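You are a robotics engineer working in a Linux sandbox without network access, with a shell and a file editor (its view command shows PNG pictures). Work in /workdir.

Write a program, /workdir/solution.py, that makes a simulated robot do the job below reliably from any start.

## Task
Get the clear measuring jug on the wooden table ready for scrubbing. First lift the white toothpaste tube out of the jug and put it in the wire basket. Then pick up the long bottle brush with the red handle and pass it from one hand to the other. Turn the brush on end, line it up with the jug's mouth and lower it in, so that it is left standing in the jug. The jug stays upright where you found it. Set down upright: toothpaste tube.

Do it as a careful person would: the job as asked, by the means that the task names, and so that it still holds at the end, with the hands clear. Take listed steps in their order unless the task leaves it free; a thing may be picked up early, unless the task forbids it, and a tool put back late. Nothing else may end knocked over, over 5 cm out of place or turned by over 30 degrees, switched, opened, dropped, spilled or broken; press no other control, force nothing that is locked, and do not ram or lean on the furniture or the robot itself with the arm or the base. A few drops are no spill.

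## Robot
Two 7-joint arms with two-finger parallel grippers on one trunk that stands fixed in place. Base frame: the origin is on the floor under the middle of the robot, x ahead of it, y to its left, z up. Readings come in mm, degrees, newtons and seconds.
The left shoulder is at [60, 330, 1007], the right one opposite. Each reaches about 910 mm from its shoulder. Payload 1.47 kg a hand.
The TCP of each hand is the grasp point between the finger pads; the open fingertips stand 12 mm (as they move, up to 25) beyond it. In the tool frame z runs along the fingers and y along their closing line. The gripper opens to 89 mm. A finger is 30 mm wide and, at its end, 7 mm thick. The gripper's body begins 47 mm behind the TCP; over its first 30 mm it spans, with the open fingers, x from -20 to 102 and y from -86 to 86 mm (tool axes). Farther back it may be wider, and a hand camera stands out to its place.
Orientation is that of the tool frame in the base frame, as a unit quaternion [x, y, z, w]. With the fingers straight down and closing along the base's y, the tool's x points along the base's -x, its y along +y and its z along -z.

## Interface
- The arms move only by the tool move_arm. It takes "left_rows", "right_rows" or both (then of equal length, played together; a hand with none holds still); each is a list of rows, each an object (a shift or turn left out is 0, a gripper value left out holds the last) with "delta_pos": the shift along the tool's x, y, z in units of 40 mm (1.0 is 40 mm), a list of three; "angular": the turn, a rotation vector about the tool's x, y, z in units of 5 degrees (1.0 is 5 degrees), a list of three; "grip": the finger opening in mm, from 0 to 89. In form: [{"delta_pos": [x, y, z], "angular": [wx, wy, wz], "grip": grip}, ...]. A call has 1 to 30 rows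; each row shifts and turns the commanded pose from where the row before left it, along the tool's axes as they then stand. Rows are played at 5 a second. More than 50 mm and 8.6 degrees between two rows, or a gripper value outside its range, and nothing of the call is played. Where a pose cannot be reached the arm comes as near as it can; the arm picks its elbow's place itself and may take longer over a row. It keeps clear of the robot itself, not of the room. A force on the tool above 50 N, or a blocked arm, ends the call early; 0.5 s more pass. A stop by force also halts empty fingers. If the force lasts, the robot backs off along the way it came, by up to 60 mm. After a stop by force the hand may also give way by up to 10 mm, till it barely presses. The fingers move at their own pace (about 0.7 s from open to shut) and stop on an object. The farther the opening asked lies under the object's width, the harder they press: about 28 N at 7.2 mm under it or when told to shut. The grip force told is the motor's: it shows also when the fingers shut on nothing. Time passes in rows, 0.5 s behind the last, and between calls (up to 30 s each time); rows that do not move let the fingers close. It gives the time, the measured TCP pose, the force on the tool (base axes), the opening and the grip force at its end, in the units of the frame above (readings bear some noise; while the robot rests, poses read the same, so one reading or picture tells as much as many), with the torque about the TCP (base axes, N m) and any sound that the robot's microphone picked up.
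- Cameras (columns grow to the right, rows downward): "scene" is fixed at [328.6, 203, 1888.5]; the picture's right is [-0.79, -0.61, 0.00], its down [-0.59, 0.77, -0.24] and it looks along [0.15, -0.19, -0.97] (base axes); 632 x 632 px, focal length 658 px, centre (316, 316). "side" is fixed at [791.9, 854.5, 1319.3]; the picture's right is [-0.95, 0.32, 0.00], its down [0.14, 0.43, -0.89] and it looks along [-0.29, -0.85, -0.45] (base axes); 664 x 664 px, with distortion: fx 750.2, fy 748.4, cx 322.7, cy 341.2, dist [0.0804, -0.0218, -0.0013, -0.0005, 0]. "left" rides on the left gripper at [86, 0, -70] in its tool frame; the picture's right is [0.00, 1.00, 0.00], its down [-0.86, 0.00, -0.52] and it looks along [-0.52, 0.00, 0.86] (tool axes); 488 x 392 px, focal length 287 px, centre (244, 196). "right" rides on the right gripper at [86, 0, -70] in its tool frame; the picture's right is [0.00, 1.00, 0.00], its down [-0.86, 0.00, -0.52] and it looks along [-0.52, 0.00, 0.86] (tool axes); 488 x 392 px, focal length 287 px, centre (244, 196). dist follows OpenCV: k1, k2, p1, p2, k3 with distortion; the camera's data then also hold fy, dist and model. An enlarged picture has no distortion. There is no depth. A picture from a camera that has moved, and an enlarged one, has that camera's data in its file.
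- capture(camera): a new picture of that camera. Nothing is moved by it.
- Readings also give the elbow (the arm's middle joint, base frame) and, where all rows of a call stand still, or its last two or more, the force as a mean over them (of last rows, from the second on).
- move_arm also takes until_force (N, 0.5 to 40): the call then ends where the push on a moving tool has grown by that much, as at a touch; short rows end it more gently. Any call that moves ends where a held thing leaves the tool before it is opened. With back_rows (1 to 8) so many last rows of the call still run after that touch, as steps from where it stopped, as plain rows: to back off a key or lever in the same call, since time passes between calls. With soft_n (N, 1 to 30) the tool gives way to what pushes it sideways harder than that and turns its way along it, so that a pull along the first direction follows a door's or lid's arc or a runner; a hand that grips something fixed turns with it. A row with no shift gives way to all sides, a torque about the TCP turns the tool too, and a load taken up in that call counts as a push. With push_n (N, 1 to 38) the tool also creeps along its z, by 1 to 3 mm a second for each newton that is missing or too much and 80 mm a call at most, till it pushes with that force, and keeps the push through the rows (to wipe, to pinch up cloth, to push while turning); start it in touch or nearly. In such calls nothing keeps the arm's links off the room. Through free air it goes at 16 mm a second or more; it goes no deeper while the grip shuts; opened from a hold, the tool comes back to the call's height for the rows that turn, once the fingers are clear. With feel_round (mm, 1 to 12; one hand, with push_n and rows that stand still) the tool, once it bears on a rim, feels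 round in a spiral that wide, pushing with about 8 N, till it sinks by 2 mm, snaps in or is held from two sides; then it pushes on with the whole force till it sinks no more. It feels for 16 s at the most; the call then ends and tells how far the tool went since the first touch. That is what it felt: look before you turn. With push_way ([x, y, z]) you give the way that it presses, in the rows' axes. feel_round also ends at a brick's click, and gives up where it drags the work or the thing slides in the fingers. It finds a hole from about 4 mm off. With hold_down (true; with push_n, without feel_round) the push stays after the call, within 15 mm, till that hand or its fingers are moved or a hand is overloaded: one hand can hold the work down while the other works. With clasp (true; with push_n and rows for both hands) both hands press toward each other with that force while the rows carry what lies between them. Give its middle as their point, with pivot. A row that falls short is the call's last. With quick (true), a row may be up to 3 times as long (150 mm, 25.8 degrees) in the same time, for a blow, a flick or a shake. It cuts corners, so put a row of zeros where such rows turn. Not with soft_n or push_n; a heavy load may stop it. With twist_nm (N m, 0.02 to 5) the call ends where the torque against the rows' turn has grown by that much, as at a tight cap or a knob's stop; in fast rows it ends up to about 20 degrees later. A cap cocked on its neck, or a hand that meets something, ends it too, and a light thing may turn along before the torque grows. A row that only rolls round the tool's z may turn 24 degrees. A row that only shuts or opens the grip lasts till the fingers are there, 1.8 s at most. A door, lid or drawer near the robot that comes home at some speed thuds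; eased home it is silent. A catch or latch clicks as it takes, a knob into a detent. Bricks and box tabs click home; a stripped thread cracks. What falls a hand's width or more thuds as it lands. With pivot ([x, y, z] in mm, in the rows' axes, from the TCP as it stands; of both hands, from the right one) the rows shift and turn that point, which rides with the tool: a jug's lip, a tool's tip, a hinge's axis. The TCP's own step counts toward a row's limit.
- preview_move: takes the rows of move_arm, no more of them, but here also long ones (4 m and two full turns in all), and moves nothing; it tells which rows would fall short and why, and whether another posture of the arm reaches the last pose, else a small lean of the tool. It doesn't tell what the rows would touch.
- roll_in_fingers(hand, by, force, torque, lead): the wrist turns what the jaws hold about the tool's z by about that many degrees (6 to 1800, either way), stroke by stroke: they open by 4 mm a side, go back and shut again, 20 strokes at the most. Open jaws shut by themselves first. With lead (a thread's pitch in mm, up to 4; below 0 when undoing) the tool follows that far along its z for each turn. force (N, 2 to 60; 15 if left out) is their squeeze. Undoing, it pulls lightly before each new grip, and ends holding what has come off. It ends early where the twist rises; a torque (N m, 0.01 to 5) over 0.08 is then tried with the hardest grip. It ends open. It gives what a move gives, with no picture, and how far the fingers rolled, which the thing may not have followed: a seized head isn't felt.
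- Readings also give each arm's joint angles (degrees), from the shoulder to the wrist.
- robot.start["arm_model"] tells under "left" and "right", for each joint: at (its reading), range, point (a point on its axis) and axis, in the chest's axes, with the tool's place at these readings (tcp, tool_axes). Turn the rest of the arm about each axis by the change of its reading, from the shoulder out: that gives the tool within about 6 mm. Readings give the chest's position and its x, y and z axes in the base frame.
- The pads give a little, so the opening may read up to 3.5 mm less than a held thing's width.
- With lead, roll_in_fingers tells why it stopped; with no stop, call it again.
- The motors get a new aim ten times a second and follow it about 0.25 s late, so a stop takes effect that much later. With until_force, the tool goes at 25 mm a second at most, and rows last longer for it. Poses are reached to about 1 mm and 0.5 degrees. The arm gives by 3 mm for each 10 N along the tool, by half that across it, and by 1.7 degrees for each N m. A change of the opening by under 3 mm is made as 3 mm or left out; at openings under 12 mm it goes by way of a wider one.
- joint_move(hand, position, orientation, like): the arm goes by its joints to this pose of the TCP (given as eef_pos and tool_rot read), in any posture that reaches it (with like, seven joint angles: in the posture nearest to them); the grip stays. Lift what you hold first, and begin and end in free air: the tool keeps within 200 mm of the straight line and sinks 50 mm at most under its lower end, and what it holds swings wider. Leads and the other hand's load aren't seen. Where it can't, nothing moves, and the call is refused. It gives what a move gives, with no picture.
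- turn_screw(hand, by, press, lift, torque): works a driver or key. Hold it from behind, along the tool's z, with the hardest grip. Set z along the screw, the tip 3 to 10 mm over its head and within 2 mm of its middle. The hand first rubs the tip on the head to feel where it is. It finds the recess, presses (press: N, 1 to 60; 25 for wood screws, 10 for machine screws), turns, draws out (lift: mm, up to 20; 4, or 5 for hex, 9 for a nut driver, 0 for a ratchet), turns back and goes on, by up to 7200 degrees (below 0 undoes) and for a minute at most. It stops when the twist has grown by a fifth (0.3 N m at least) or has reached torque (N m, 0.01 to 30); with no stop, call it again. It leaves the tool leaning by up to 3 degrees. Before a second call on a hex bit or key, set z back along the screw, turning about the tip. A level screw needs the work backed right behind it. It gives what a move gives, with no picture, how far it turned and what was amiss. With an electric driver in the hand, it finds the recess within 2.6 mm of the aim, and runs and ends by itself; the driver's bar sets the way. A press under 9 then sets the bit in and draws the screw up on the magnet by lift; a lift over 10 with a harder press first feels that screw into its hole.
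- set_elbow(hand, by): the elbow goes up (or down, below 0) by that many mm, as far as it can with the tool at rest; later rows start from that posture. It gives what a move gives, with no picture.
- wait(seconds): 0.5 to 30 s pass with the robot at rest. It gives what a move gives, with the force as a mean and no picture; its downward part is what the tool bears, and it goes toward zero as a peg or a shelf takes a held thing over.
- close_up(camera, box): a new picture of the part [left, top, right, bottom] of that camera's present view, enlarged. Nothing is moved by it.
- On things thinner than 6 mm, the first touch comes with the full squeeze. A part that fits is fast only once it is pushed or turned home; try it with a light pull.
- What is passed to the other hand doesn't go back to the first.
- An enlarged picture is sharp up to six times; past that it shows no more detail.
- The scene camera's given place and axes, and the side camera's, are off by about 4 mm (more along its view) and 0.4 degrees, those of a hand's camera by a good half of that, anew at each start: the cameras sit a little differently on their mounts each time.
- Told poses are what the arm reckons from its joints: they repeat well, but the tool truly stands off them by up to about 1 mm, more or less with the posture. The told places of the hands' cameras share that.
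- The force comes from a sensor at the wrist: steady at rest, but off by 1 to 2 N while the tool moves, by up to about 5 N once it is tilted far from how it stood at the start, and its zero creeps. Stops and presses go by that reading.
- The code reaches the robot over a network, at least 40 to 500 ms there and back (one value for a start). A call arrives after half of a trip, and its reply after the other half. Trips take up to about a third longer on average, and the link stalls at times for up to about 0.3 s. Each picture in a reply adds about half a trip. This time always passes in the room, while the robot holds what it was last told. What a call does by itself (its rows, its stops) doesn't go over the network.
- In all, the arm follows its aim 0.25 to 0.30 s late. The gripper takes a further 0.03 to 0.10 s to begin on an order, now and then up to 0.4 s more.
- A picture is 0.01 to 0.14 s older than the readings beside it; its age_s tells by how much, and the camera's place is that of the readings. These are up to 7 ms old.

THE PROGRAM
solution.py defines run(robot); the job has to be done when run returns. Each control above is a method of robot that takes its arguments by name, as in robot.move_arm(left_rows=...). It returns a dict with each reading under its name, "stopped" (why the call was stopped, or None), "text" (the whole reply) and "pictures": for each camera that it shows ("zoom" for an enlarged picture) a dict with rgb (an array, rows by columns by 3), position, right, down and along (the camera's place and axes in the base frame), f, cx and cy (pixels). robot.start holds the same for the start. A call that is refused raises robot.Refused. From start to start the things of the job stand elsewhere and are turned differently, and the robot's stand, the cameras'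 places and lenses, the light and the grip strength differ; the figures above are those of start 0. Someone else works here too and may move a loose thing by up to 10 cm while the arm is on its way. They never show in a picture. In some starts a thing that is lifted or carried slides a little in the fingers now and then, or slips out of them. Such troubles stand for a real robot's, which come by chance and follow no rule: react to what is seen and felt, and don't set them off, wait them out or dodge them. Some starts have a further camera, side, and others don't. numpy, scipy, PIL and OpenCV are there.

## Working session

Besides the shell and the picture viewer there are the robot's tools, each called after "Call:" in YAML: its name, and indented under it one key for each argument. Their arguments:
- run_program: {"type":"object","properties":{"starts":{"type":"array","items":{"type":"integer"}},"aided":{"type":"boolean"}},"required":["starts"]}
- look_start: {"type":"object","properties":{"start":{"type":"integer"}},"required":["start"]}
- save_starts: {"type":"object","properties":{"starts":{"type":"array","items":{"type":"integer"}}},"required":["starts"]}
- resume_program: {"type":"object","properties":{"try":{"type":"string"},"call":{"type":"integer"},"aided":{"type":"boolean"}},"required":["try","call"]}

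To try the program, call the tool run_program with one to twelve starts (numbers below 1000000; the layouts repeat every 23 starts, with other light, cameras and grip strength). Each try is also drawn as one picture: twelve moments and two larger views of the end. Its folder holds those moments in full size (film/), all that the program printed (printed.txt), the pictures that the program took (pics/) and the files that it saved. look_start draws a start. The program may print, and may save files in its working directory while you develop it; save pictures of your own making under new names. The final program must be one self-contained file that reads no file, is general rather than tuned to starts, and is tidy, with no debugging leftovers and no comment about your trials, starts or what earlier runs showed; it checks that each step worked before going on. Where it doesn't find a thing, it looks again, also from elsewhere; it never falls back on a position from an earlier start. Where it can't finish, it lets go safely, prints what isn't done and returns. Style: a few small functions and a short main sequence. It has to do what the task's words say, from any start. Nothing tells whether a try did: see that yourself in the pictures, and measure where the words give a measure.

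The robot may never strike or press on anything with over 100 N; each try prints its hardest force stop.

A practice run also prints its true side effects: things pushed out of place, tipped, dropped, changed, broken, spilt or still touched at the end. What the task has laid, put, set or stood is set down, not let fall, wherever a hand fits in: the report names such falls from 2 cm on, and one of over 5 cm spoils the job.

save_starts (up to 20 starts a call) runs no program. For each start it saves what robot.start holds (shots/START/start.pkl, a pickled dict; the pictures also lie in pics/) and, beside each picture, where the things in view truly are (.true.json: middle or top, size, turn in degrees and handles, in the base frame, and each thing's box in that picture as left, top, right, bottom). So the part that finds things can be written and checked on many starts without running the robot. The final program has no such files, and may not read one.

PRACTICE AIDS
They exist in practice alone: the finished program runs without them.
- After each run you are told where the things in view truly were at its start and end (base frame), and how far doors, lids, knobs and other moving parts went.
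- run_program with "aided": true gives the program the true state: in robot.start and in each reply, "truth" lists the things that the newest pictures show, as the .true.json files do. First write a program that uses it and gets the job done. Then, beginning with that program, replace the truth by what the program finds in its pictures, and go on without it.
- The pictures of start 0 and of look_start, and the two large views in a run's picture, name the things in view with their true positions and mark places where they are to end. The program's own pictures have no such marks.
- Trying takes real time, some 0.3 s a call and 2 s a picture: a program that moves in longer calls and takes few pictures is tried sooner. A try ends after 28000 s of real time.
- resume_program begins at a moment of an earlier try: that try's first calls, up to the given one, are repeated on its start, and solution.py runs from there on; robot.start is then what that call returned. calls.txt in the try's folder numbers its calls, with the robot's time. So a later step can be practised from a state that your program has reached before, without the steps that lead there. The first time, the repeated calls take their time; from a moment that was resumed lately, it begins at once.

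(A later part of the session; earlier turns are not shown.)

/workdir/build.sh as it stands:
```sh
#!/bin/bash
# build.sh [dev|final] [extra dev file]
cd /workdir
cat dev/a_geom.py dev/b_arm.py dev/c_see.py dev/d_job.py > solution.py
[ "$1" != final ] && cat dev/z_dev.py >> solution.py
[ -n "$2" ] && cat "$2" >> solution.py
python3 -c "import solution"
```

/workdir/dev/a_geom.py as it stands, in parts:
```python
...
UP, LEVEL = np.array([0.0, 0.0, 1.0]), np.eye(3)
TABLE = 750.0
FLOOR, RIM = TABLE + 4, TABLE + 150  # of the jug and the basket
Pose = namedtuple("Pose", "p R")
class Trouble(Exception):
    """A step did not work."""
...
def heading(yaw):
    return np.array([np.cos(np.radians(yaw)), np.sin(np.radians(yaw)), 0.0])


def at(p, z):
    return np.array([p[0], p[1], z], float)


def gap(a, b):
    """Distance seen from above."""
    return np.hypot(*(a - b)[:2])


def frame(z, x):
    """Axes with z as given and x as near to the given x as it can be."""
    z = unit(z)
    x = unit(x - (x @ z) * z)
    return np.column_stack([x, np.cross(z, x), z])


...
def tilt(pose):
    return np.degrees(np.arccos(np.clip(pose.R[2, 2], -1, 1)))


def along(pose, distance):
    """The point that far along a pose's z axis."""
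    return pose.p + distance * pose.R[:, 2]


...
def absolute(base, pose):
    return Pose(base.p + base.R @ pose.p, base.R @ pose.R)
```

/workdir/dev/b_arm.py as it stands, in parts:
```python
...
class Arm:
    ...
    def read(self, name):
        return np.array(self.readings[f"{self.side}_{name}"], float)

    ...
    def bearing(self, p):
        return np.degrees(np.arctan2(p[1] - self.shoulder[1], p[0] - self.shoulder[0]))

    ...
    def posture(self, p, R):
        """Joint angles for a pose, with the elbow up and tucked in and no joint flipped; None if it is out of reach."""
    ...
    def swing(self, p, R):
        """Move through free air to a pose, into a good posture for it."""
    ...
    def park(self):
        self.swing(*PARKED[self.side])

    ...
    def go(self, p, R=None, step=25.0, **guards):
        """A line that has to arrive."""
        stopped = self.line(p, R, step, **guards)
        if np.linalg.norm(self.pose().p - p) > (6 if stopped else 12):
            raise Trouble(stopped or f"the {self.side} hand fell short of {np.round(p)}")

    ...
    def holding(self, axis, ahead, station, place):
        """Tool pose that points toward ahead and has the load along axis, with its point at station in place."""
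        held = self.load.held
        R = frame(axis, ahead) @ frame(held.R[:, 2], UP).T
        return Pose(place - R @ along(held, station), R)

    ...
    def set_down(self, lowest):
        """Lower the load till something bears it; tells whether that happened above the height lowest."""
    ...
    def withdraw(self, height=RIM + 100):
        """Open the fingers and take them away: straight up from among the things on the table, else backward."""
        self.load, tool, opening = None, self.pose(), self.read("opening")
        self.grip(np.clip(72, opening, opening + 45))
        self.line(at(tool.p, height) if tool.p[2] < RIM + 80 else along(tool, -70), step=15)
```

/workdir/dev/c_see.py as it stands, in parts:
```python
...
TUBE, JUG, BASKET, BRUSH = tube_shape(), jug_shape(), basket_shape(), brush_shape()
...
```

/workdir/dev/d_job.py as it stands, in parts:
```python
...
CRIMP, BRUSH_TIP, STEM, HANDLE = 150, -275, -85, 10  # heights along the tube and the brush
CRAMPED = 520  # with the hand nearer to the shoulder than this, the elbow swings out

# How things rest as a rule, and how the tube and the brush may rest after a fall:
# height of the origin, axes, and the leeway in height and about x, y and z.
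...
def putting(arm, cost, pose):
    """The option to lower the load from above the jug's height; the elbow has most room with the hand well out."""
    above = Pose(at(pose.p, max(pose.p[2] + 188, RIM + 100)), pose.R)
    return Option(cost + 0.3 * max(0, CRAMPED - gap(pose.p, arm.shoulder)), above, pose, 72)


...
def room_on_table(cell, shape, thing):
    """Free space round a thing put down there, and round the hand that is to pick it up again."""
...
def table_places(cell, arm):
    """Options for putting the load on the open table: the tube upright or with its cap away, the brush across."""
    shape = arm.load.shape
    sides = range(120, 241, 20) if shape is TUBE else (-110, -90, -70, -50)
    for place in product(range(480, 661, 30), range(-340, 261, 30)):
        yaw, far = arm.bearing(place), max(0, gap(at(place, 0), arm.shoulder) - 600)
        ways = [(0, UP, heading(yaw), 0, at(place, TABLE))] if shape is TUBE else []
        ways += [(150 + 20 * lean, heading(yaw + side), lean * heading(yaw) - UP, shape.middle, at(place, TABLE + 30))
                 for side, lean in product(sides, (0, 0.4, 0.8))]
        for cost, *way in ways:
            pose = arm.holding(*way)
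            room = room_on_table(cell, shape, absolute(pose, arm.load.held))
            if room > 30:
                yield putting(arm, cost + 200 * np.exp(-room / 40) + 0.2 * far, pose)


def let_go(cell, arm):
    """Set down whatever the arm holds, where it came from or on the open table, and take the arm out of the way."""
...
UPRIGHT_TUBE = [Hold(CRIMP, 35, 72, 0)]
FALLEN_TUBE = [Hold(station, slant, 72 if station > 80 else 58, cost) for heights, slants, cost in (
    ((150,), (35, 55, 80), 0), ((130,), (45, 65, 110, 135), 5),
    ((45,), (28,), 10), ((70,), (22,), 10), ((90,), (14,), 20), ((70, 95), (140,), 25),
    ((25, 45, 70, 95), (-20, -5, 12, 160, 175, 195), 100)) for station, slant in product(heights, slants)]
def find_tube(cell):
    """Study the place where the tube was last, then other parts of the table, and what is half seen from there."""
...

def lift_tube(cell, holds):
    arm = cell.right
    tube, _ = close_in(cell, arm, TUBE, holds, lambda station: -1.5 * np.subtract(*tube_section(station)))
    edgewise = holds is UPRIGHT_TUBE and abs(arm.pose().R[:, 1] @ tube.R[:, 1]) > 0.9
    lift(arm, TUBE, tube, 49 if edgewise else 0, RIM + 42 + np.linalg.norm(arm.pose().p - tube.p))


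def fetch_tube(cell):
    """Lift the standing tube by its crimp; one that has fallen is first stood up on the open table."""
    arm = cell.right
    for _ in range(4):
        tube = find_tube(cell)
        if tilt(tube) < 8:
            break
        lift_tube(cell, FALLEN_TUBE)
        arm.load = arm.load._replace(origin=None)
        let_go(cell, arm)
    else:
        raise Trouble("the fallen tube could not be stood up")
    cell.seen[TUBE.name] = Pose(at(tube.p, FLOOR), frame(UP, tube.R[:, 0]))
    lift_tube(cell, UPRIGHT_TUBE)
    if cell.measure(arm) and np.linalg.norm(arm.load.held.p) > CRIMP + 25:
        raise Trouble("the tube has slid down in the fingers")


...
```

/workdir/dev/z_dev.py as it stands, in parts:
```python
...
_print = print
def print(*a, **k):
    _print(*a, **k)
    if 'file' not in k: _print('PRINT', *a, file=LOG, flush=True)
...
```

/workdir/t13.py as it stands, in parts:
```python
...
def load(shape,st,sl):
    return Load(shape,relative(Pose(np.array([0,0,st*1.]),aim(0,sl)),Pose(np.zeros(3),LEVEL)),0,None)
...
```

View /workdir/runs/042_start238/film.png

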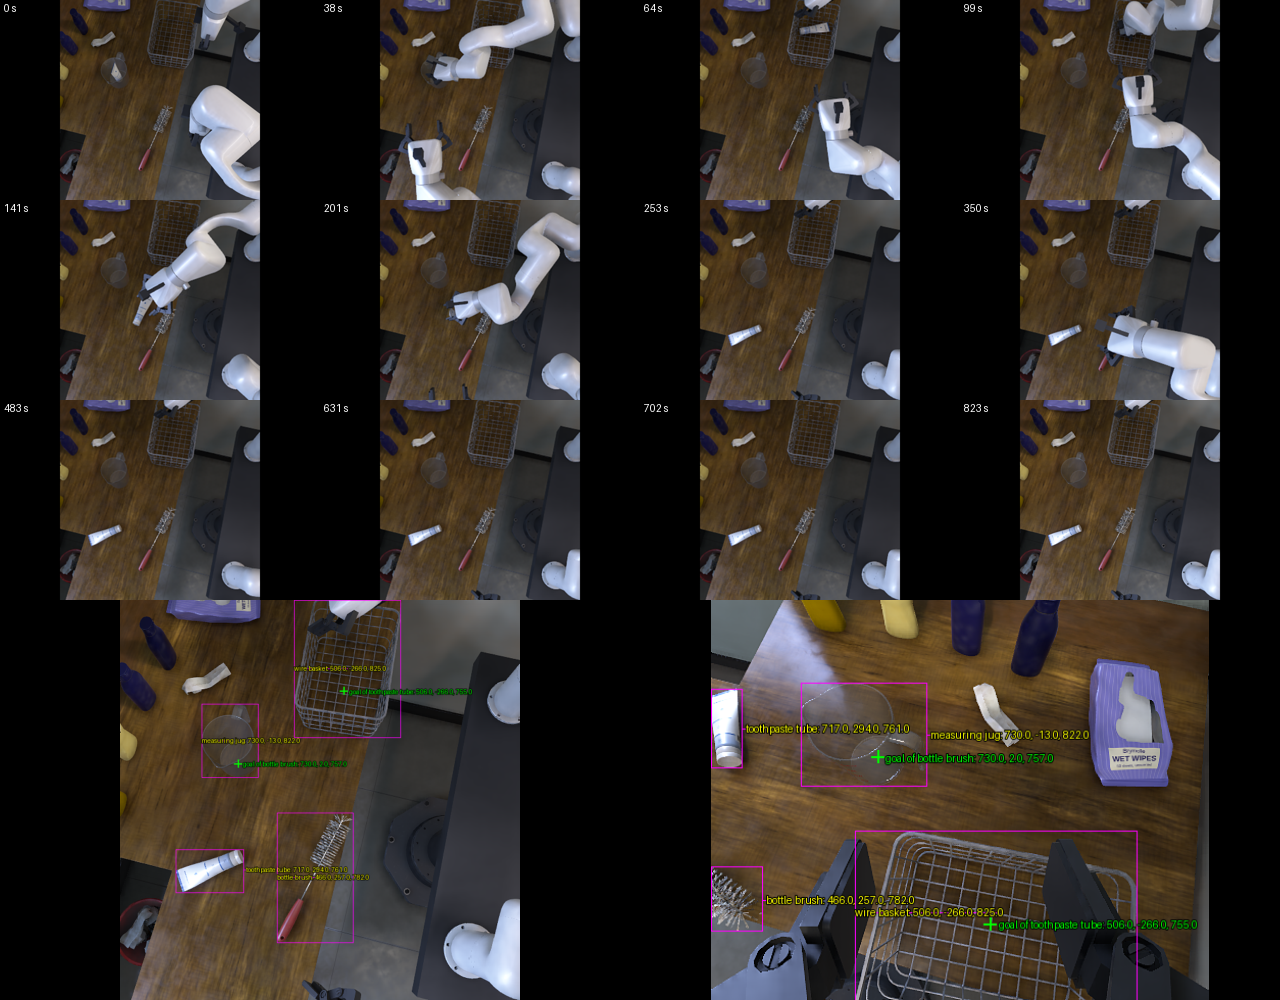

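```bash
cd /workdir; head -70 runs/042_start238/calls.txt | cut -c1-220; ls runs/042_start238/pics | head -50; cat dev/z_dev.py; ls dev
```

```text
1 3.8 s joint_move
2 4.0 s capture
3 4.4 s close_up
4 4.8 s capture
5 6.5 s close_up
6 8.9 s joint_move
7 12.7 s joint_move
8 12.8 s capture
9 15.7 s close_up
10 18.1 s joint_move
11 19.2 s move_arm
12 22.1 s joint_move
13 22.2 s capture
14 22.4 s capture
15 26.4 s close_up
16 26.6 s close_up
17 30.3 s joint_move
18 30.4 s capture
19 30.9 s close_up
20 32.4 s move_arm
21 32.5 s capture
22 32.9 s close_up
23 36.0 s move_arm
24 37.9 s move_arm
25 40.6 s move_arm
26 40.8 s capture
27 41.1 s close_up
28 44.3 s joint_move
29 47.0 s joint_move
30 47.1 s capture
31 47.4 s capture
32 49.2 s close_up
33 50.1 s capture
34 50.4 s close_up
35 51.8 s wait
36 58.1 s move_arm
37 59.4 s move_arm
38 60.5 s move_arm
39 62.3 s joint_move
40 64.0 s move_arm
41 66.9 s joint_move
42 69.0 s joint_move
43 69.1 s capture
44 69.7 s close_up
45 70.1 s capture
46 72.0 s close_up
47 74.2 s joint_move
48 76.0 s joint_move
49 76.2 s capture
50 80.0 s close_up
51 81.7 s joint_move
52 84.7 s joint_move
53 84.8 s capture
54 85.1 s capture
55 86.5 s close_up
56 86.8 s close_up
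57 91.4 s joint_move
58 92.5 s move_arm
59 92.6 s capture
60 93.0 s close_up
61 95.3 s move_arm
62 95.5 s capture
63 98.5 s move_arm
64 100.5 s move_arm
65 103.4 s move_arm
66 104.3 s move_arm
67 111.9 s joint_move
68 114.8 s joint_move
69 117.1 s joint_move
70 119.2 s move_arm
000_left.json
000_left.png
000_right.json
000_right.png
000_scene.json
000_scene.png
000_side.json
000_side.png
002_left.json
002_left.png
003_zoom.json
003_zoom.png
004_left.json
004_left.png
005_zoom.json
005_zoom.png
010_right.json
010_right.png
011_zoom.json
011_zoom.png
016_left.json
016_left.png
017_right.json
017_right.png
018_zoom.json
018_zoom.png
020_zoom.json
020_zoom.png
022_right.json
022_right.png
023_zoom.json
023_zoom.png
026_right.json
026_right.png
027_zoom.json
027_zoom.png
032_left.json
032_left.png
033_zoom.json
033_zoom.png
037_left.json
037_left.png
038_right.json
038_right.png
039_zoom.json
039_zoom.png
040_left.json
040_left.png
042_zoom.json
042_zoom.png


# ================================================================ DEV HOOKS
import pickle, sys, time, traceback
np.set_printoptions(precision=1, suppress=True, linewidth=250)
LOG = open('log.txt', 'w')
def log(*a): print(*a, file=LOG, flush=True)
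TRUTH, RECORDS, FRESH, SHOTS, CELL = {}, [], set(), [], []
class Spy:
    def __init__(s, robot): s.r = robot; s.start = robot.start; s.Refused = robot.Refused; s.note(robot.start); s.t = 0
    def note(s, r):
        for t in r.get('truth') or []: TRUTH[t['name']] = t; FRESH.add(t['name'])
    def __getattr__(s, name):
        def f(**a):
            try: r = getattr(s.r, name)(**a)
            except s.Refused as e:
                log('REFUSED', name, a.get('hand'), np.array(a.get('position', 0)), e); raise
            s.t = r.get('time_s', s.t)
            if name in ('capture', 'close_up'):
                s.note(r); SHOTS.append((name, a['camera'], list(r['pictures'].values())[0]))
            return r
        return f
_call = Arm.call
def call(self, control, **args):
    q0 = self.read('joint angles')
    try: return _call(self, control, **args)
    finally:
        r = self.readings; z = self.pose().R[:, 2]
        log(control[:4], self.side[0].upper(), 't%.0f' % r['time_s'], self.read('eef_pos').round().astype(int), 'y%.0f p%.0f' % (np.degrees(np.arctan2(z[1], z[0])), -np.degrees(np.arcsin(np.clip(z[2], -1, 1)))), 'F', self.read('ft_force'), 'op', self.read('opening'), self.read('finger_force'), 'q', self.read('joint angles').round().astype(int), 'out%.0f' % max(self.forward(q0 + s * (self.read('joint angles') - q0))[1] for s in (0.25, 0.5, 0.75, 1)), (r['stopped'] or '')[:80],
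            [l[:140] for l in r.get('text', '').split('\n') if ': [' not in l and not l.startswith(('time_s', 'left_', 'right_', 'stopped', 'stops so far', 'hardest press'))] or '')
Arm.call = call
def true_pose(name):
    """pose, comparison point (own z), tilt, key"""
    Rz = lambda a: frame(UP, heading(a))
    if name == TUBE.name: t = TRUTH[name]; return Pose(at(t['centre'], t['centre'][2] - 82.5), Rz(t['yaw'] + 90)), 82.5, t['tilt'], name
    if name == JUG.name: t = TRUTH['measuring jug']; return Pose(at(np.array(t['centre']) - 15 * heading(t['yaw']), 750), np.eye(3)), 0, t['tilt'], 'measuring jug'
    if name == BASKET.name: t = TRUTH['basket']; return Pose(at(t['top'], 750), Rz(t['yaw'])), 0, 0, 'basket'
    b = TRUTH['bottle brush']; h = np.array(b['handles'][0]); P = Pose(h, frame(h - np.array(b['centre']), np.array([0.3, 0.5, 0.8])))
    return P, 0, tilt(P), 'bottle brush'
_spot, _fit, SCORES = spot, fit, []
def fit(*a):
    r = _fit(*a); SCORES.append(r); return r
def spot(robot, shape, cameras, searches):
    SHOTS.clear(); SCORES.clear(); FRESH.clear()
    for c in EXTRA.get(shape.name, ()):
        if c not in cameras: robot.capture(camera=c)
    est, score = _spot(robot, shape, cameras, searches)
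    pose = est if score >= shape.needed else None
    msg = 'SPOT#%d %s %s t%.0f %s %s p %s tilt %.0f' % (len(RECORDS), shape.name[-5:], '+'.join(cameras), robot.t, '/'.join('%.2f' % s[1] for s in SCORES), 'ok' if pose else 'NONE', est.p.round().astype(int), tilt(est))
    true = None
    try: true, s, tl, key = true_pose(shape.name)
    except KeyError: pass
    if true:
        err = along(est, s) - along(true, s)
        ang = np.degrees(np.arccos(np.clip(est.R[:, 2] @ true.R[:, 2] if shape.name == 'brush' else abs(est.R[:, 0] @ true.R[:, 0]), -1, 1))) * (shape.name != 'jug') * (tl < 8 or shape.name == 'brush')
        msg += ' (true %.0f) err %s %.0fdeg%s' % (tl, err.round().astype(int), ang, '' if key in FRESH else ' (stale)')
        if pose and key in FRESH and (np.linalg.norm(err) > (25 if 'scene' in cameras or shape is BASKET else 12) or ang > 15 or abs(tl - tilt(est)) > 12): msg += ' WRONG'
    log(msg)
    RECORDS.append(dict(shape=shape.name, cameras=list(cameras), searches=[(tuple(q.guess), q.span, q.axes) for q in searches], est=tuple(est), score=score, t=robot.t, ok=bool(pose),
                        true=true and tuple(true), fresh=bool(true) and key in FRESH, truth=dict(TRUTH),
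                        shots=[(n, c, {k: (cv2.imencode('.png', v)[1] if k == 'rgb' else v) for k, v in p.items()}) for n, c, p in SHOTS]))
    return est, score
_choose = choose
def choose(cell, arm, options):
    t = time.time(); o = _choose(cell, arm, options)
    c, r = hand(o.pose, o.opening); room = np.min(cell.clearance(c) - r)
    log('CHOSE cost %.0f room %.0f' % (o.cost, room), o.pose.p.round(), 'z', 100 * o.pose.R[:, 2], 'x', 100 * o.pose.R[:, 0], '%.1fs' % (time.time() - t)); return o
_print = print
def print(*a, **k):
    _print(*a, **k)
    if 'file' not in k: _print('PRINT', *a, file=LOG, flush=True)
EXTRA = {}
_run = run
def run(robot):
    try: _run(Spy(robot))
    except Exception: print('CRASH', traceback.format_exc()[-700:])
    pickle.dump(RECORDS, open('records.pkl', 'wb'))
a_geom.py
arm.py
b_arm.py
base.py
c_see.py
core.py
d_job.py
e1.py
e2.py
e3.py
e4.py
e5.py
e6.py
e7.py
e8.py
tools.py
x1.py
x2.py
x3.py
x4.py
z_dev.py
```

```bash
cd /workdir && sed -n 70,175p runs/042_start238/calls.txt | tr '\n' ';'; echo; ls runs/042_start238/pics/*.png | sed 's/.*\///' | tr '\n' ' ' | cut -c1-1800; cat mont.py; ls runs/042_start238/film
```

```text
70 119.2 s move_arm;71 120.3 s wait;72 124.6 s move_arm;73 125.8 s wait;74 127.0 s move_arm;75 128.2 s wait;76 129.5 s move_arm;77 133.2 s move_arm;78 137.2 s joint_move;79 138.8 s joint_move;80 141.2 s joint_move;81 141.3 s capture;82 141.6 s capture;83 143.1 s close_up;84 143.3 s close_up;85 146.9 s joint_move;86 148.0 s move_arm;87 148.2 s capture;88 148.6 s close_up;89 150.9 s move_arm;90 151.0 s capture;91 154.3 s move_arm;92 156.4 s move_arm;93 159.3 s move_arm;94 160.2 s move_arm;95 165.2 s joint_move;96 167.1 s move_arm;97 168.2 s wait;98 171.7 s move_arm;99 172.9 s wait;100 173.9 s move_arm;101 177.2 s move_arm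;102 179.9 s joint_move;103 182.3 s joint_move;104 184.3 s joint_move;105 184.4 s capture;106 184.7 s capture;107 188.9 s close_up;108 189.1 s close_up;109 192.3 s joint_move;110 192.5 s capture;111 192.9 s close_up;112 195.2 s move_arm;113 195.3 s capture;114 195.7 s close_up;115 198.8 s move_arm;116 200.8 s move_arm;117 203.2 s move_arm;118 205.7 s move_arm;119 208.0 s joint_move;120 209.0 s move_arm;121 211.5 s joint_move;122 212.8 s move_arm;123 214.4 s move_arm;124 217.2 s joint_move;125 220.1 s joint_move;126 220.3 s capture;127 220.8 s close_up;128 221.2 s capture;129 223.1 s close_up;130 226.1 s joint_move;131 227.9 s joint_move;132 228.0 s capture;133 231.6 s close_up;134 234.7 s joint_move;135 237.4 s joint_move;136 237.6 s capture;137 237.8 s capture;138 239.3 s close_up;139 239.5 s close_up;140 246.0 s move_arm;141 247.6 s joint_move;142 249.3 s move_arm;143 252.6 s joint_move;144 254.4 s joint_move;145 254.6 s capture;146 255.2 s close_up;147 255.6 s capture;148 257.6 s close_up;149 259.9 s joint_move;150 261.7 s joint_move;151 261.8 s capture;152 265.4 s close_up;153 268.5 s joint_move;154 271.1 s joint_move;155 271.3 s capture;156 271.5 s capture;157 272.9 s close_up;158 273.1 s close_up;159 279.6 s move_arm;160 281.3 s joint_move;161 283.0 s move_arm;162 285.5 s joint_move;163 287.4 s joint_move;164 287.6 s capture;165 288.2 s close_up;166 288.5 s capture;167 290.6 s close_up;168 292.9 s joint_move;169 294.7 s joint_move;170 294.8 s capture;171 298.4 s close_up;172 300.8 s joint_move;173 303.4 s joint_move;174 303.6 s capture;175 303.8 s capture;
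000_left.png 000_right.png 000_scene.png 000_side.png 002_left.png 003_zoom.png 004_left.png 005_zoom.png 010_right.png 011_zoom.png 016_left.png 017_right.png 018_zoom.png 020_zoom.png 022_right.png 023_zoom.png 026_right.png 027_zoom.png 032_left.png 033_zoom.png 037_left.png 038_right.png 039_zoom.png 040_left.png 042_zoom.png 053_left.png 055_zoom.png 056_left.png 057_zoom.png 061_right.png 062_zoom.png 066_left.png 067_right.png 069_zoom.png 070_zoom.png 074_right.png 075_zoom.png 077_right.png 104_left.png 105_right.png 106_zoom.png 107_zoom.png 110_right.png 111_zoom.png 114_right.png 132_left.png 133_right.png 134_zoom.png 136_zoom.png 138_right.png 139_zoom.png 141_right.png 142_zoom.png 158_left.png 159_zoom.png 160_left.png 161_zoom.png 165_right.png 166_zoom.png 170_left.png 171_right.png 172_zoom.png 173_zoom.png 180_left.png 181_zoom.png 182_left.png 183_zoom.png 186_right.png 187_zoom.png 191_left.png 192_right.png 193_zoom.png 194_zoom.png 201_left.png 202_zoom.png 203_left.png 204_zoom.png 207_right.png 208_zoom.png 212_left.png 213_right.png 214_zoom.png 215_zoom.png 222_left.png 223_zoom.png 224_left.png 225_zoom.png 228_right.png 229_zoom.png 233_left.png 234_right.png 235_zoom.png 236_zoom.png 243_left.png 244_zoom.png 245_left.png 246_zoom.png 249_right.png 250_zoom.png 253_left.png 254_right.png 255_zoom.png 257_zoom.png 263_left.png 264_zoom.png 265_left.png 266_zoom.png 270_right.png 271_zoom.png 274_left.png 275_right.png 276_zoom.png 277_zoom.png 284_left.png 285_zoom.png 286_left.png 287_zoom.png 290_right.png 291_zoom.png 295_left.png 296_right.png 297_zoom.png 298_zoom.png 304_left.png 305_zoom.png 306_left.png 307_zoom.png 311_right.png 312_zoom.png 315_left.png 316_right.png 317_zoom.png 318_zoom.png 325_left.png 326_zoom.png 327_left.png
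import sys,cv2,numpy as np
def mont(files,cols,out,scale=1.0,labels=None):
    ims=[cv2.imread(f) if isinstance(f,str) else f for f in files]
    h=max(i.shape[0] for i in ims);w=max(i.shape[1] for i in ims)
    rows=(len(ims)+cols-1)//cols
    M=np.zeros((rows*h,cols*w,3),np.uint8)
    for k,i in enumerate(ims):
        i=i.copy()
        lab=labels[k] if labels else (files[k][-28:] if isinstance(files[k],str) else str(k))
        cv2.putText(i,str(lab),(4,16),0,0.5,(0,255,255),1)
        M[k//cols*h:k//cols*h+i.shape[0],k%cols*w:k%cols*w+i.shape[1]]=i
    if scale!=1: M=cv2.resize(M,None,fx=scale,fy=scale,interpolation=cv2.INTER_AREA if scale<1 else cv2.INTER_CUBIC)
    cv2.imwrite(out,M)
if __name__=='__main__':
    mont(sys.argv[4:],int(sys.argv[2]),sys.argv[1],float(sys.argv[3]))
00_0s.png
01_38s.png
02_64s.png
03_99s.png
04_141s.png
05_201s.png
06_253s.png
07_350s.png
08_483s.png
09_631s.png
10_702s.png
11_823s.png
```

```bash
cd /workdir && P=runs/042_start238/pics; python3 mont.py v/m238.png 4 0.62 $P/067_right.png $P/104_left.png $P/105_right.png $P/114_right.png $P/132_left.png $P/133_right.png $P/141_right.png $P/158_left.png $P/160_left.png $P/170_left.png $P/171_right.png runs/042_start238/film/05_201s.png
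```

```text
(no output)
```

View /workdir/v/m238.png

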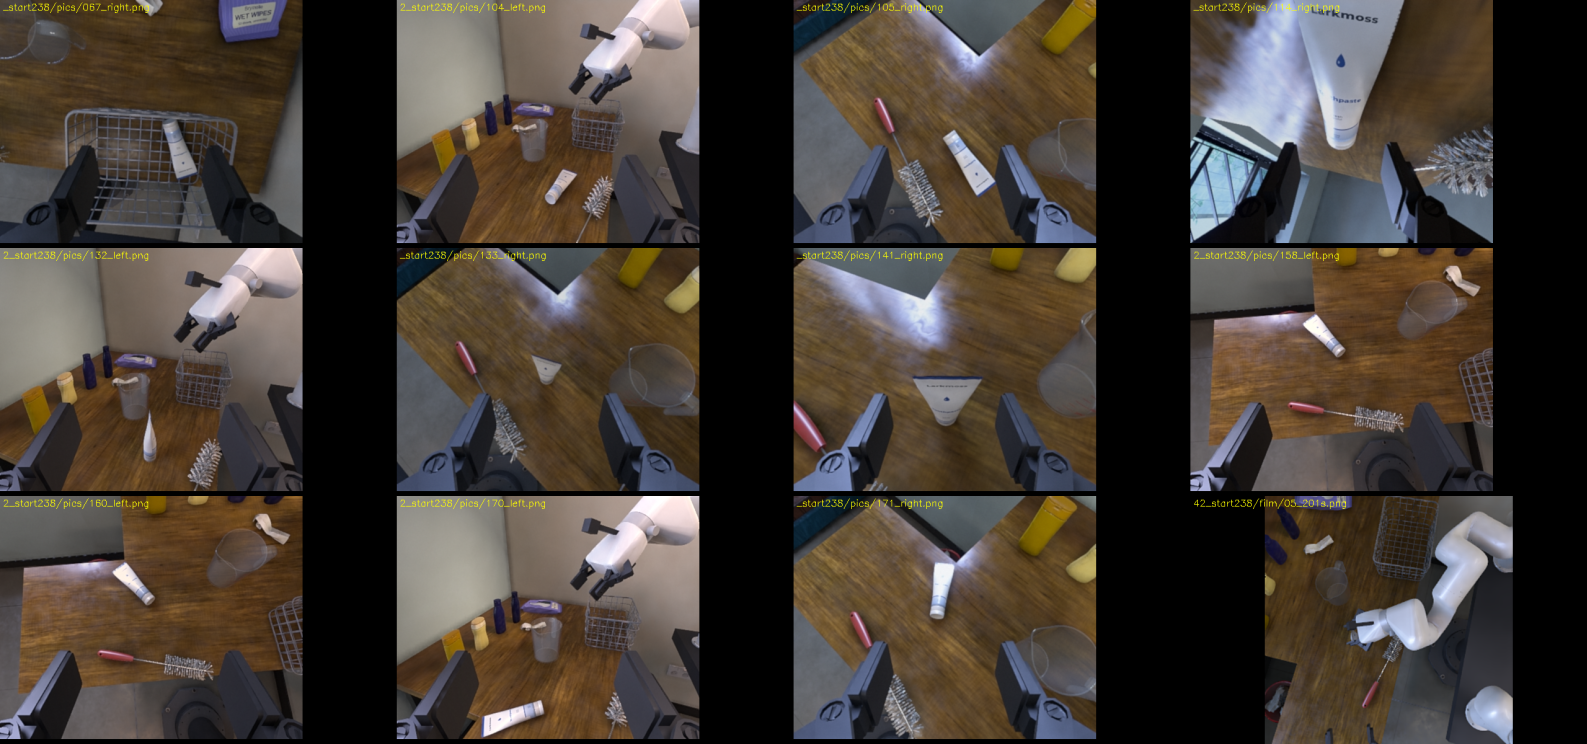

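```bash
cd /workdir && cat > dev/x5.py <<'EOF'

def run(robot):
    s = robot.start
    for k in ("time_s", "right_eef_pos", "right_tool_rot", "right_joint angles", "right_opening", "right_elbow", "left_eef_pos", "left_elbow", "stopped"):
        _print(k, s.get(k))
    _print(s.get("text", "")[-500:])
EOF
./build.sh dev dev/x5.py; grep -n "def lift(" -A8 dev/d_job.py
```

```text
196:def lift(arm, shape, thing, width, height):
197-    """Take hold and rise straight up to a height, turning about the vertical where the reach demands it."""
198-    tool = arm.pose()
199-    poses = (Pose(at(tool.p, height), frame(UP, heading(yaw)) @ tool.R) for yaw in (0, 15, -15, 30, -30, 45, -45))
200-    above = next((pose for pose in poses if arm.posture(*pose) is not None), backed(tool, stand_off(tool)))
201-    arm.take(shape, thing, width, (above, tool))
202-    arm.go(*above, step=20)
203-
204-
```

Call:
resume_program:
  try: "042_start238"
  call: 117

```text
start 238: the program ran to its end; ended at 204 s after 0 calls; force stops 0; side effects: toothpaste tube is still touched; picture: runs/043_start238/film.png
truly, at the start (base frame, mm): toothpaste tube middle [730.0, 2.0, 836.0], turned -90.0 degrees; basket top [506.0, -266.0, 755.0], turned 94.0 degrees; bottle brush middle [475.0, 255.0, 782.0], turned -100.0 degrees; measuring jug middle [730.0, -13.0, 822.0], turned -90.0 degrees; wire basket middle [506.0, -266.0, 825.0], turned 94.0 degrees
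truly, at the end (base frame, mm): toothpaste tube middle [601.0, 171.0, 1000.0], turned -65.0 degrees; basket top [506.0, -266.0, 755.0], turned 94.0 degrees; bottle brush middle [466.0, 257.0, 782.0], turned -103.0 degrees; measuring jug middle [730.0, -13.0, 822.0], turned -90.0 degrees; yellow bottle lid middle [994.0, 197.0, 907.0], turned to -0.0 degrees (shut 0.0, open 150.0)
truly, parts that move: navy bottle lid turns from 0 (shut) to 150 (open) degrees: -0 at the start, -0 to -0 on the way, -0 at the end; navy bottle lid turns from 0 (shut) to 150 (open) degrees: -0 at the start, -0 to -0 on the way, -0 at the end; cream bottle lid turns from 0 (shut) to 150 (open) degrees: -0 at the start, -0 to -0 on the way, -0 at the end; yellow bottle lid turns from 0 (shut) to 150 (open) degrees: -0 at the start, -0 to -0 on the way, -0 at the end; navy bottle lid turns from 0 (shut) to 150 (open) degrees: -0 at the start, -0 to -0 on the way, -0 at the end
time_s 204.2
right_eef_pos [600.3, 170.4, 1071.9]
right_tool_rot [0.865, 0.196, 0.45, -0.102]
right_joint angles [40.2, 58.7, 55.4, 30.2, 96.9, -60.0, -133.8]
right_opening 55.6
right_elbow [234.9, -125.0, 1133.9]
left_eef_pos [499.8, 443.5, 1140.2]
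left_elbow [128.2, 418.0, 1282.9]
stopped None
orce: [0.1, -0.2, -1.7]
right_torque: [0.08, -0.01, 0.04]
right_opening: 55.6
right_finger_force: 16.9
right_joint angles: [40.2, 58.7, 55.4, 30.2, 96.9, -60.0, -133.8]
right_elbow: [234.9, -125.0, 1133.9]
right hand out of reach, approached as far as the arm can: row 10 (row 10: the arm is stretched; short by 20.0 mm and 0.0 degrees)
right joints allow a turn about the tool's z of: [310.0, -40.0]
chest position: [0.2, -0.1, 1007.0]
chest axes: [[1.0, 0.0, 0.0], [0.0, 1.0, 0.0], [0.0, 0.0, 1.0]]
```

Call:
resume_program:
  try: "042_start238"
  call: 121

```text
start 238: the program ran to its end; ended at 212 s after 0 calls; force stops 0; side effects: toothpaste tube is still touched; picture: runs/044_start238/film.png
truly, at the start (base frame, mm): toothpaste tube middle [730.0, 2.0, 836.0], turned -90.0 degrees; basket top [506.0, -266.0, 755.0], turned 94.0 degrees; bottle brush middle [475.0, 255.0, 782.0], turned -100.0 degrees; measuring jug middle [730.0, -13.0, 822.0], turned -90.0 degrees; wire basket middle [506.0, -266.0, 825.0], turned 94.0 degrees
truly, at the end (base frame, mm): toothpaste tube middle [620.0, 277.0, 1029.0], turned -60.0 degrees; basket top [506.0, -266.0, 755.0], turned 94.0 degrees; bottle brush middle [466.0, 257.0, 782.0], turned -103.0 degrees; measuring jug middle [730.0, -13.0, 822.0], turned -90.0 degrees; yellow bottle lid middle [994.0, 197.0, 907.0], turned to -0.0 degrees (shut 0.0, open 150.0)
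truly, parts that move: yellow bottle lid turns from 0 (shut) to 150 (open) degrees: -0 at the start, -0 to -0 on the way, -0 at the end
time_s 212.3
right_eef_pos [590.6, 259.0, 1092.1]
right_tool_rot [0.706, 0.196, 0.658, -0.174]
right_joint angles [41.3, 53.5, 37.0, 68.9, 44.4, -50.3, -64.6]
right_opening 55.6
right_elbow [234.9, -134.0, 1147.9]
left_eef_pos [430.2, 469.6, 1199.9]
left_elbow [-49.8, 280.0, 1278.9]
stopped None
1
left_joint angles: [-27.4, -34.0, -7.1, 122.5, 29.6, 68.6, -59.5]
left_elbow: [-49.8, 280.0, 1278.9]
right_eef_pos: [590.6, 259.0, 1092.1]
right_tool_rot: [0.706, 0.196, 0.658, -0.174]
right_ft_force: [0.2, 0.5, -1.7]
right_torque: [0.06, 0.05, -0.05]
right_opening: 55.6
right_finger_force: 16.9
right_joint angles: [41.3, 53.5, 37.0, 68.9, 44.4, -50.3, -64.6]
right_elbow: [234.9, -134.0, 1147.9]
chest position: [0.2, -0.1, 1007.0]
chest axes: [[1.0, 0.0, 0.0], [0.0, 1.0, 0.0], [0.0, 0.0, 1.0]]
```

```bash
cd /workdir && cat ed.py && cat dev/x2.py && cat sm.sh && python3 - <<'EOF'
import sys; sys.path.insert(0,'/workdir')
s=open('/workdir/dev/d_job.py').read()
def sub(a,b):
    global s
    assert s.count(a)==1,(s.count(a),a)
    s=s.replace(a,b)
sub('''CRAMPED = 520  # with the hand nearer to the shoulder than this, the elbow swings out
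''','''CRAMPED = 520  # with the hand nearer to the shoulder than this, the elbow swings out
FAR = 760  # a thing lying farther from the shoulder than this can be taken in few ways or none
''')
sub('''    sides = range(120, 241, 20) if shape is TUBE else (-110, -90, -70, -50)
    for place in product(range(480, 661, 30), range(-340, 261, 30)):
        yaw, far = arm.bearing(place), max(0, gap(at(place, 0), arm.shoulder) - 600)
''','''    sides, taker = (range(120, 241, 20), cell.right) if shape is TUBE else ((-110, -90, -70, -50), arm)
    for place in product(range(480, 661, 30), range(20 if arm is cell.left else -340, 261, 30)):
        yaw, far = arm.bearing(place), gap(at(place, 0), taker.shoulder)
''')
sub('''            if room > 30:
                yield putting(arm, cost + 200 * np.exp(-room / 40) + 0.2 * far, pose)
''','''            if room > 30 and far < FAR - 20:
                yield putting(arm, cost + 200 * np.exp(-room / 40) + 0.2 * max(0, far - 600), pose)
''')
sub('''def lift_tube(cell, holds):
    arm = cell.right
''','''def lift_tube(cell, arm, holds):
''')
sub('''def fetch_tube(cell):
    """Lift the standing tube by its crimp; one that has fallen is first stood up on the open table."""
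    arm = cell.right
    for _ in range(4):
        tube = find_tube(cell)
        if tilt(tube) < 8:
            break
        lift_tube(cell, FALLEN_TUBE)
        arm.load = arm.load._replace(origin=None)
        let_go(cell, arm)
    else:
''','''def stand_up(cell, tube):
    """Put the fallen tube on the open table, upright if the grip allows; the left hand fetches it from afar."""
    arm, middle = cell.right, along(tube, TUBE.middle)
    if gap(middle, arm.shoulder) > max(FAR, gap(middle, cell.left.shoulder)):
        arm.park()
        arm = cell.left
    lift_tube(cell, arm, FALLEN_TUBE)
    arm.load = arm.load._replace(origin=None)
    let_go(cell, arm)


def fetch_tube(cell):
    """Lift the standing tube by its crimp; one that has fallen is first stood up."""
    arm = cell.right
    for _ in range(4):
        tube = find_tube(cell)
        if tilt(tube) < 8:
            break
        stand_up(cell, tube)
    else:
''')
sub("    lift_tube(cell, UPRIGHT_TUBE)\n","    lift_tube(cell, arm, UPRIGHT_TUBE)\n")
open('/workdir/dev/d_job.py','w').write(s)
EOF
./build.sh dev
```

```text
class Ed:
    def __init__(s,f): s.f='/workdir/dev/'+f; s.s=open(s.f).read()
    def sub(s,a,b):
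        assert s.s.count(a)==1,(s.s.count(a),a)
        s.s=s.s.replace(a,b); s.save(); return s
    def between(s,a,b,new):
        i=s.s.index(a); j=s.s.index(b,i+1); s.s=s.s[:i]+new+s.s[j:]; s.save(); return s
    def save(s): open(s.f,'w').write(s.s)

import os
_set = set_tube_in_basket
DONE = []
def set_tube_in_basket(cell):
    if DONE: return _set(cell)
    DONE.append(1)
    arm = cell.right; rng = np.random.default_rng(int.from_bytes(os.urandom(4), 'little'))
    kind = rng.choice(KINDS)
    p, R = choose(cell, arm, basket_places(arm, cell.seen[BASKET.name])).pose
    p = at(p, 1092); p0, R0 = arm.pose()
    s = {'basket': 1, 'way': rng.uniform(0.15, 0.9), 'jug': rng.uniform(0.02, 0.12)}[kind]
    Rs = R0 @ Rotation.from_rotvec(s * Rotation.from_matrix(R0.T @ R).as_rotvec()).as_matrix()
    Rs = Rotation.from_rotvec(np.radians(rng.normal(0, 3, 3))).as_matrix() @ Rs
    arm.swing(p0 + s * (p - p0), Rs)
    if kind == 'basket': arm.go(arm.pose().p - rng.uniform(0, 130) * UP)
    print('DROP', kind, '%.2f' % s, arm.pose().p.round())
    arm.grip(89)
    cell.seen[TUBE.name] = arm.carried(); arm.load = None
    raise Trouble('test drop')
KINDS = ['basket', 'basket', 'way', 'way', 'jug']
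def move_brush(cell): pass
#!/bin/bash
# sm.sh run-prefix : what is out of the ordinary in each try
for d in runs/$1*; do echo "== $d $(grep -oE ' t[0-9]+ ' $d/log.txt | tail -1)"; grep -E "WRONG|PRINT|REFUSED|CRASH|leant|out of reach|passed its limit|thud|sound|left the tool|NONE|out1[6-9][0-9]|out2[0-9][0-9]" $d/log.txt | grep -v "^SPOT#1  tube right" | sed -E "s/ F \[[^]]*\]//; s/  +/ /g; s/\[ /[/g" | cut -c1-${2:-190}; done
```

```bash
cd /workdir && cat > dev/x6.py <<'EOF'

import os
_fetch = fetch_tube
DONE = []
def fetch_tube(cell):
    if DONE: return _fetch(cell)
    arm = cell.left; rng = np.random.default_rng(int.from_bytes(os.urandom(4), 'little'))
    tube = find_tube(cell); cell.right.park()
    cell.seen[TUBE.name] = Pose(at(tube.p, FLOOR), frame(UP, tube.R[:, 0]))
    lift_tube(cell, arm, UPRIGHT_TUBE)
    DONE.append(1)
    jug = cell.seen[JUG.name].p
    for _ in range(400):
        place = np.array([rng.uniform(jug[0] - 220, jug[0]), rng.uniform(100, 430), TABLE + 30]); yaw = rng.uniform(0, 360)
        pose = arm.holding(heading(yaw), -UP, 90, place)
        if gap(place, cell.right.shoulder) > 770 and room_on_table(cell, TUBE, absolute(pose, arm.load.held)) > 45 and pose.R[2, 2] < -0.4 and arm.posture(*pose) is not None and arm.posture(at(pose.p, 1000), pose.R) is not None: break
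    else: raise Trouble('no test place')
    arm.swing(at(pose.p, 1050), pose.R) if arm.posture(at(pose.p, 1050), pose.R) is not None else arm.swing(at(pose.p, 1000), pose.R)
    arm.go(pose.p + 50 * UP, pose.R); arm.set_down(TABLE + 12); arm.withdraw(); arm.park()
    print('LAID', place.round(), round(yaw))
    cell.seen[TUBE.name] = Pose(at(jug, FLOOR), LEVEL)
    raise Trouble('test lay')
def move_brush(cell): pass
EOF
./build.sh dev dev/x6.py
```

```text
(no output)
```

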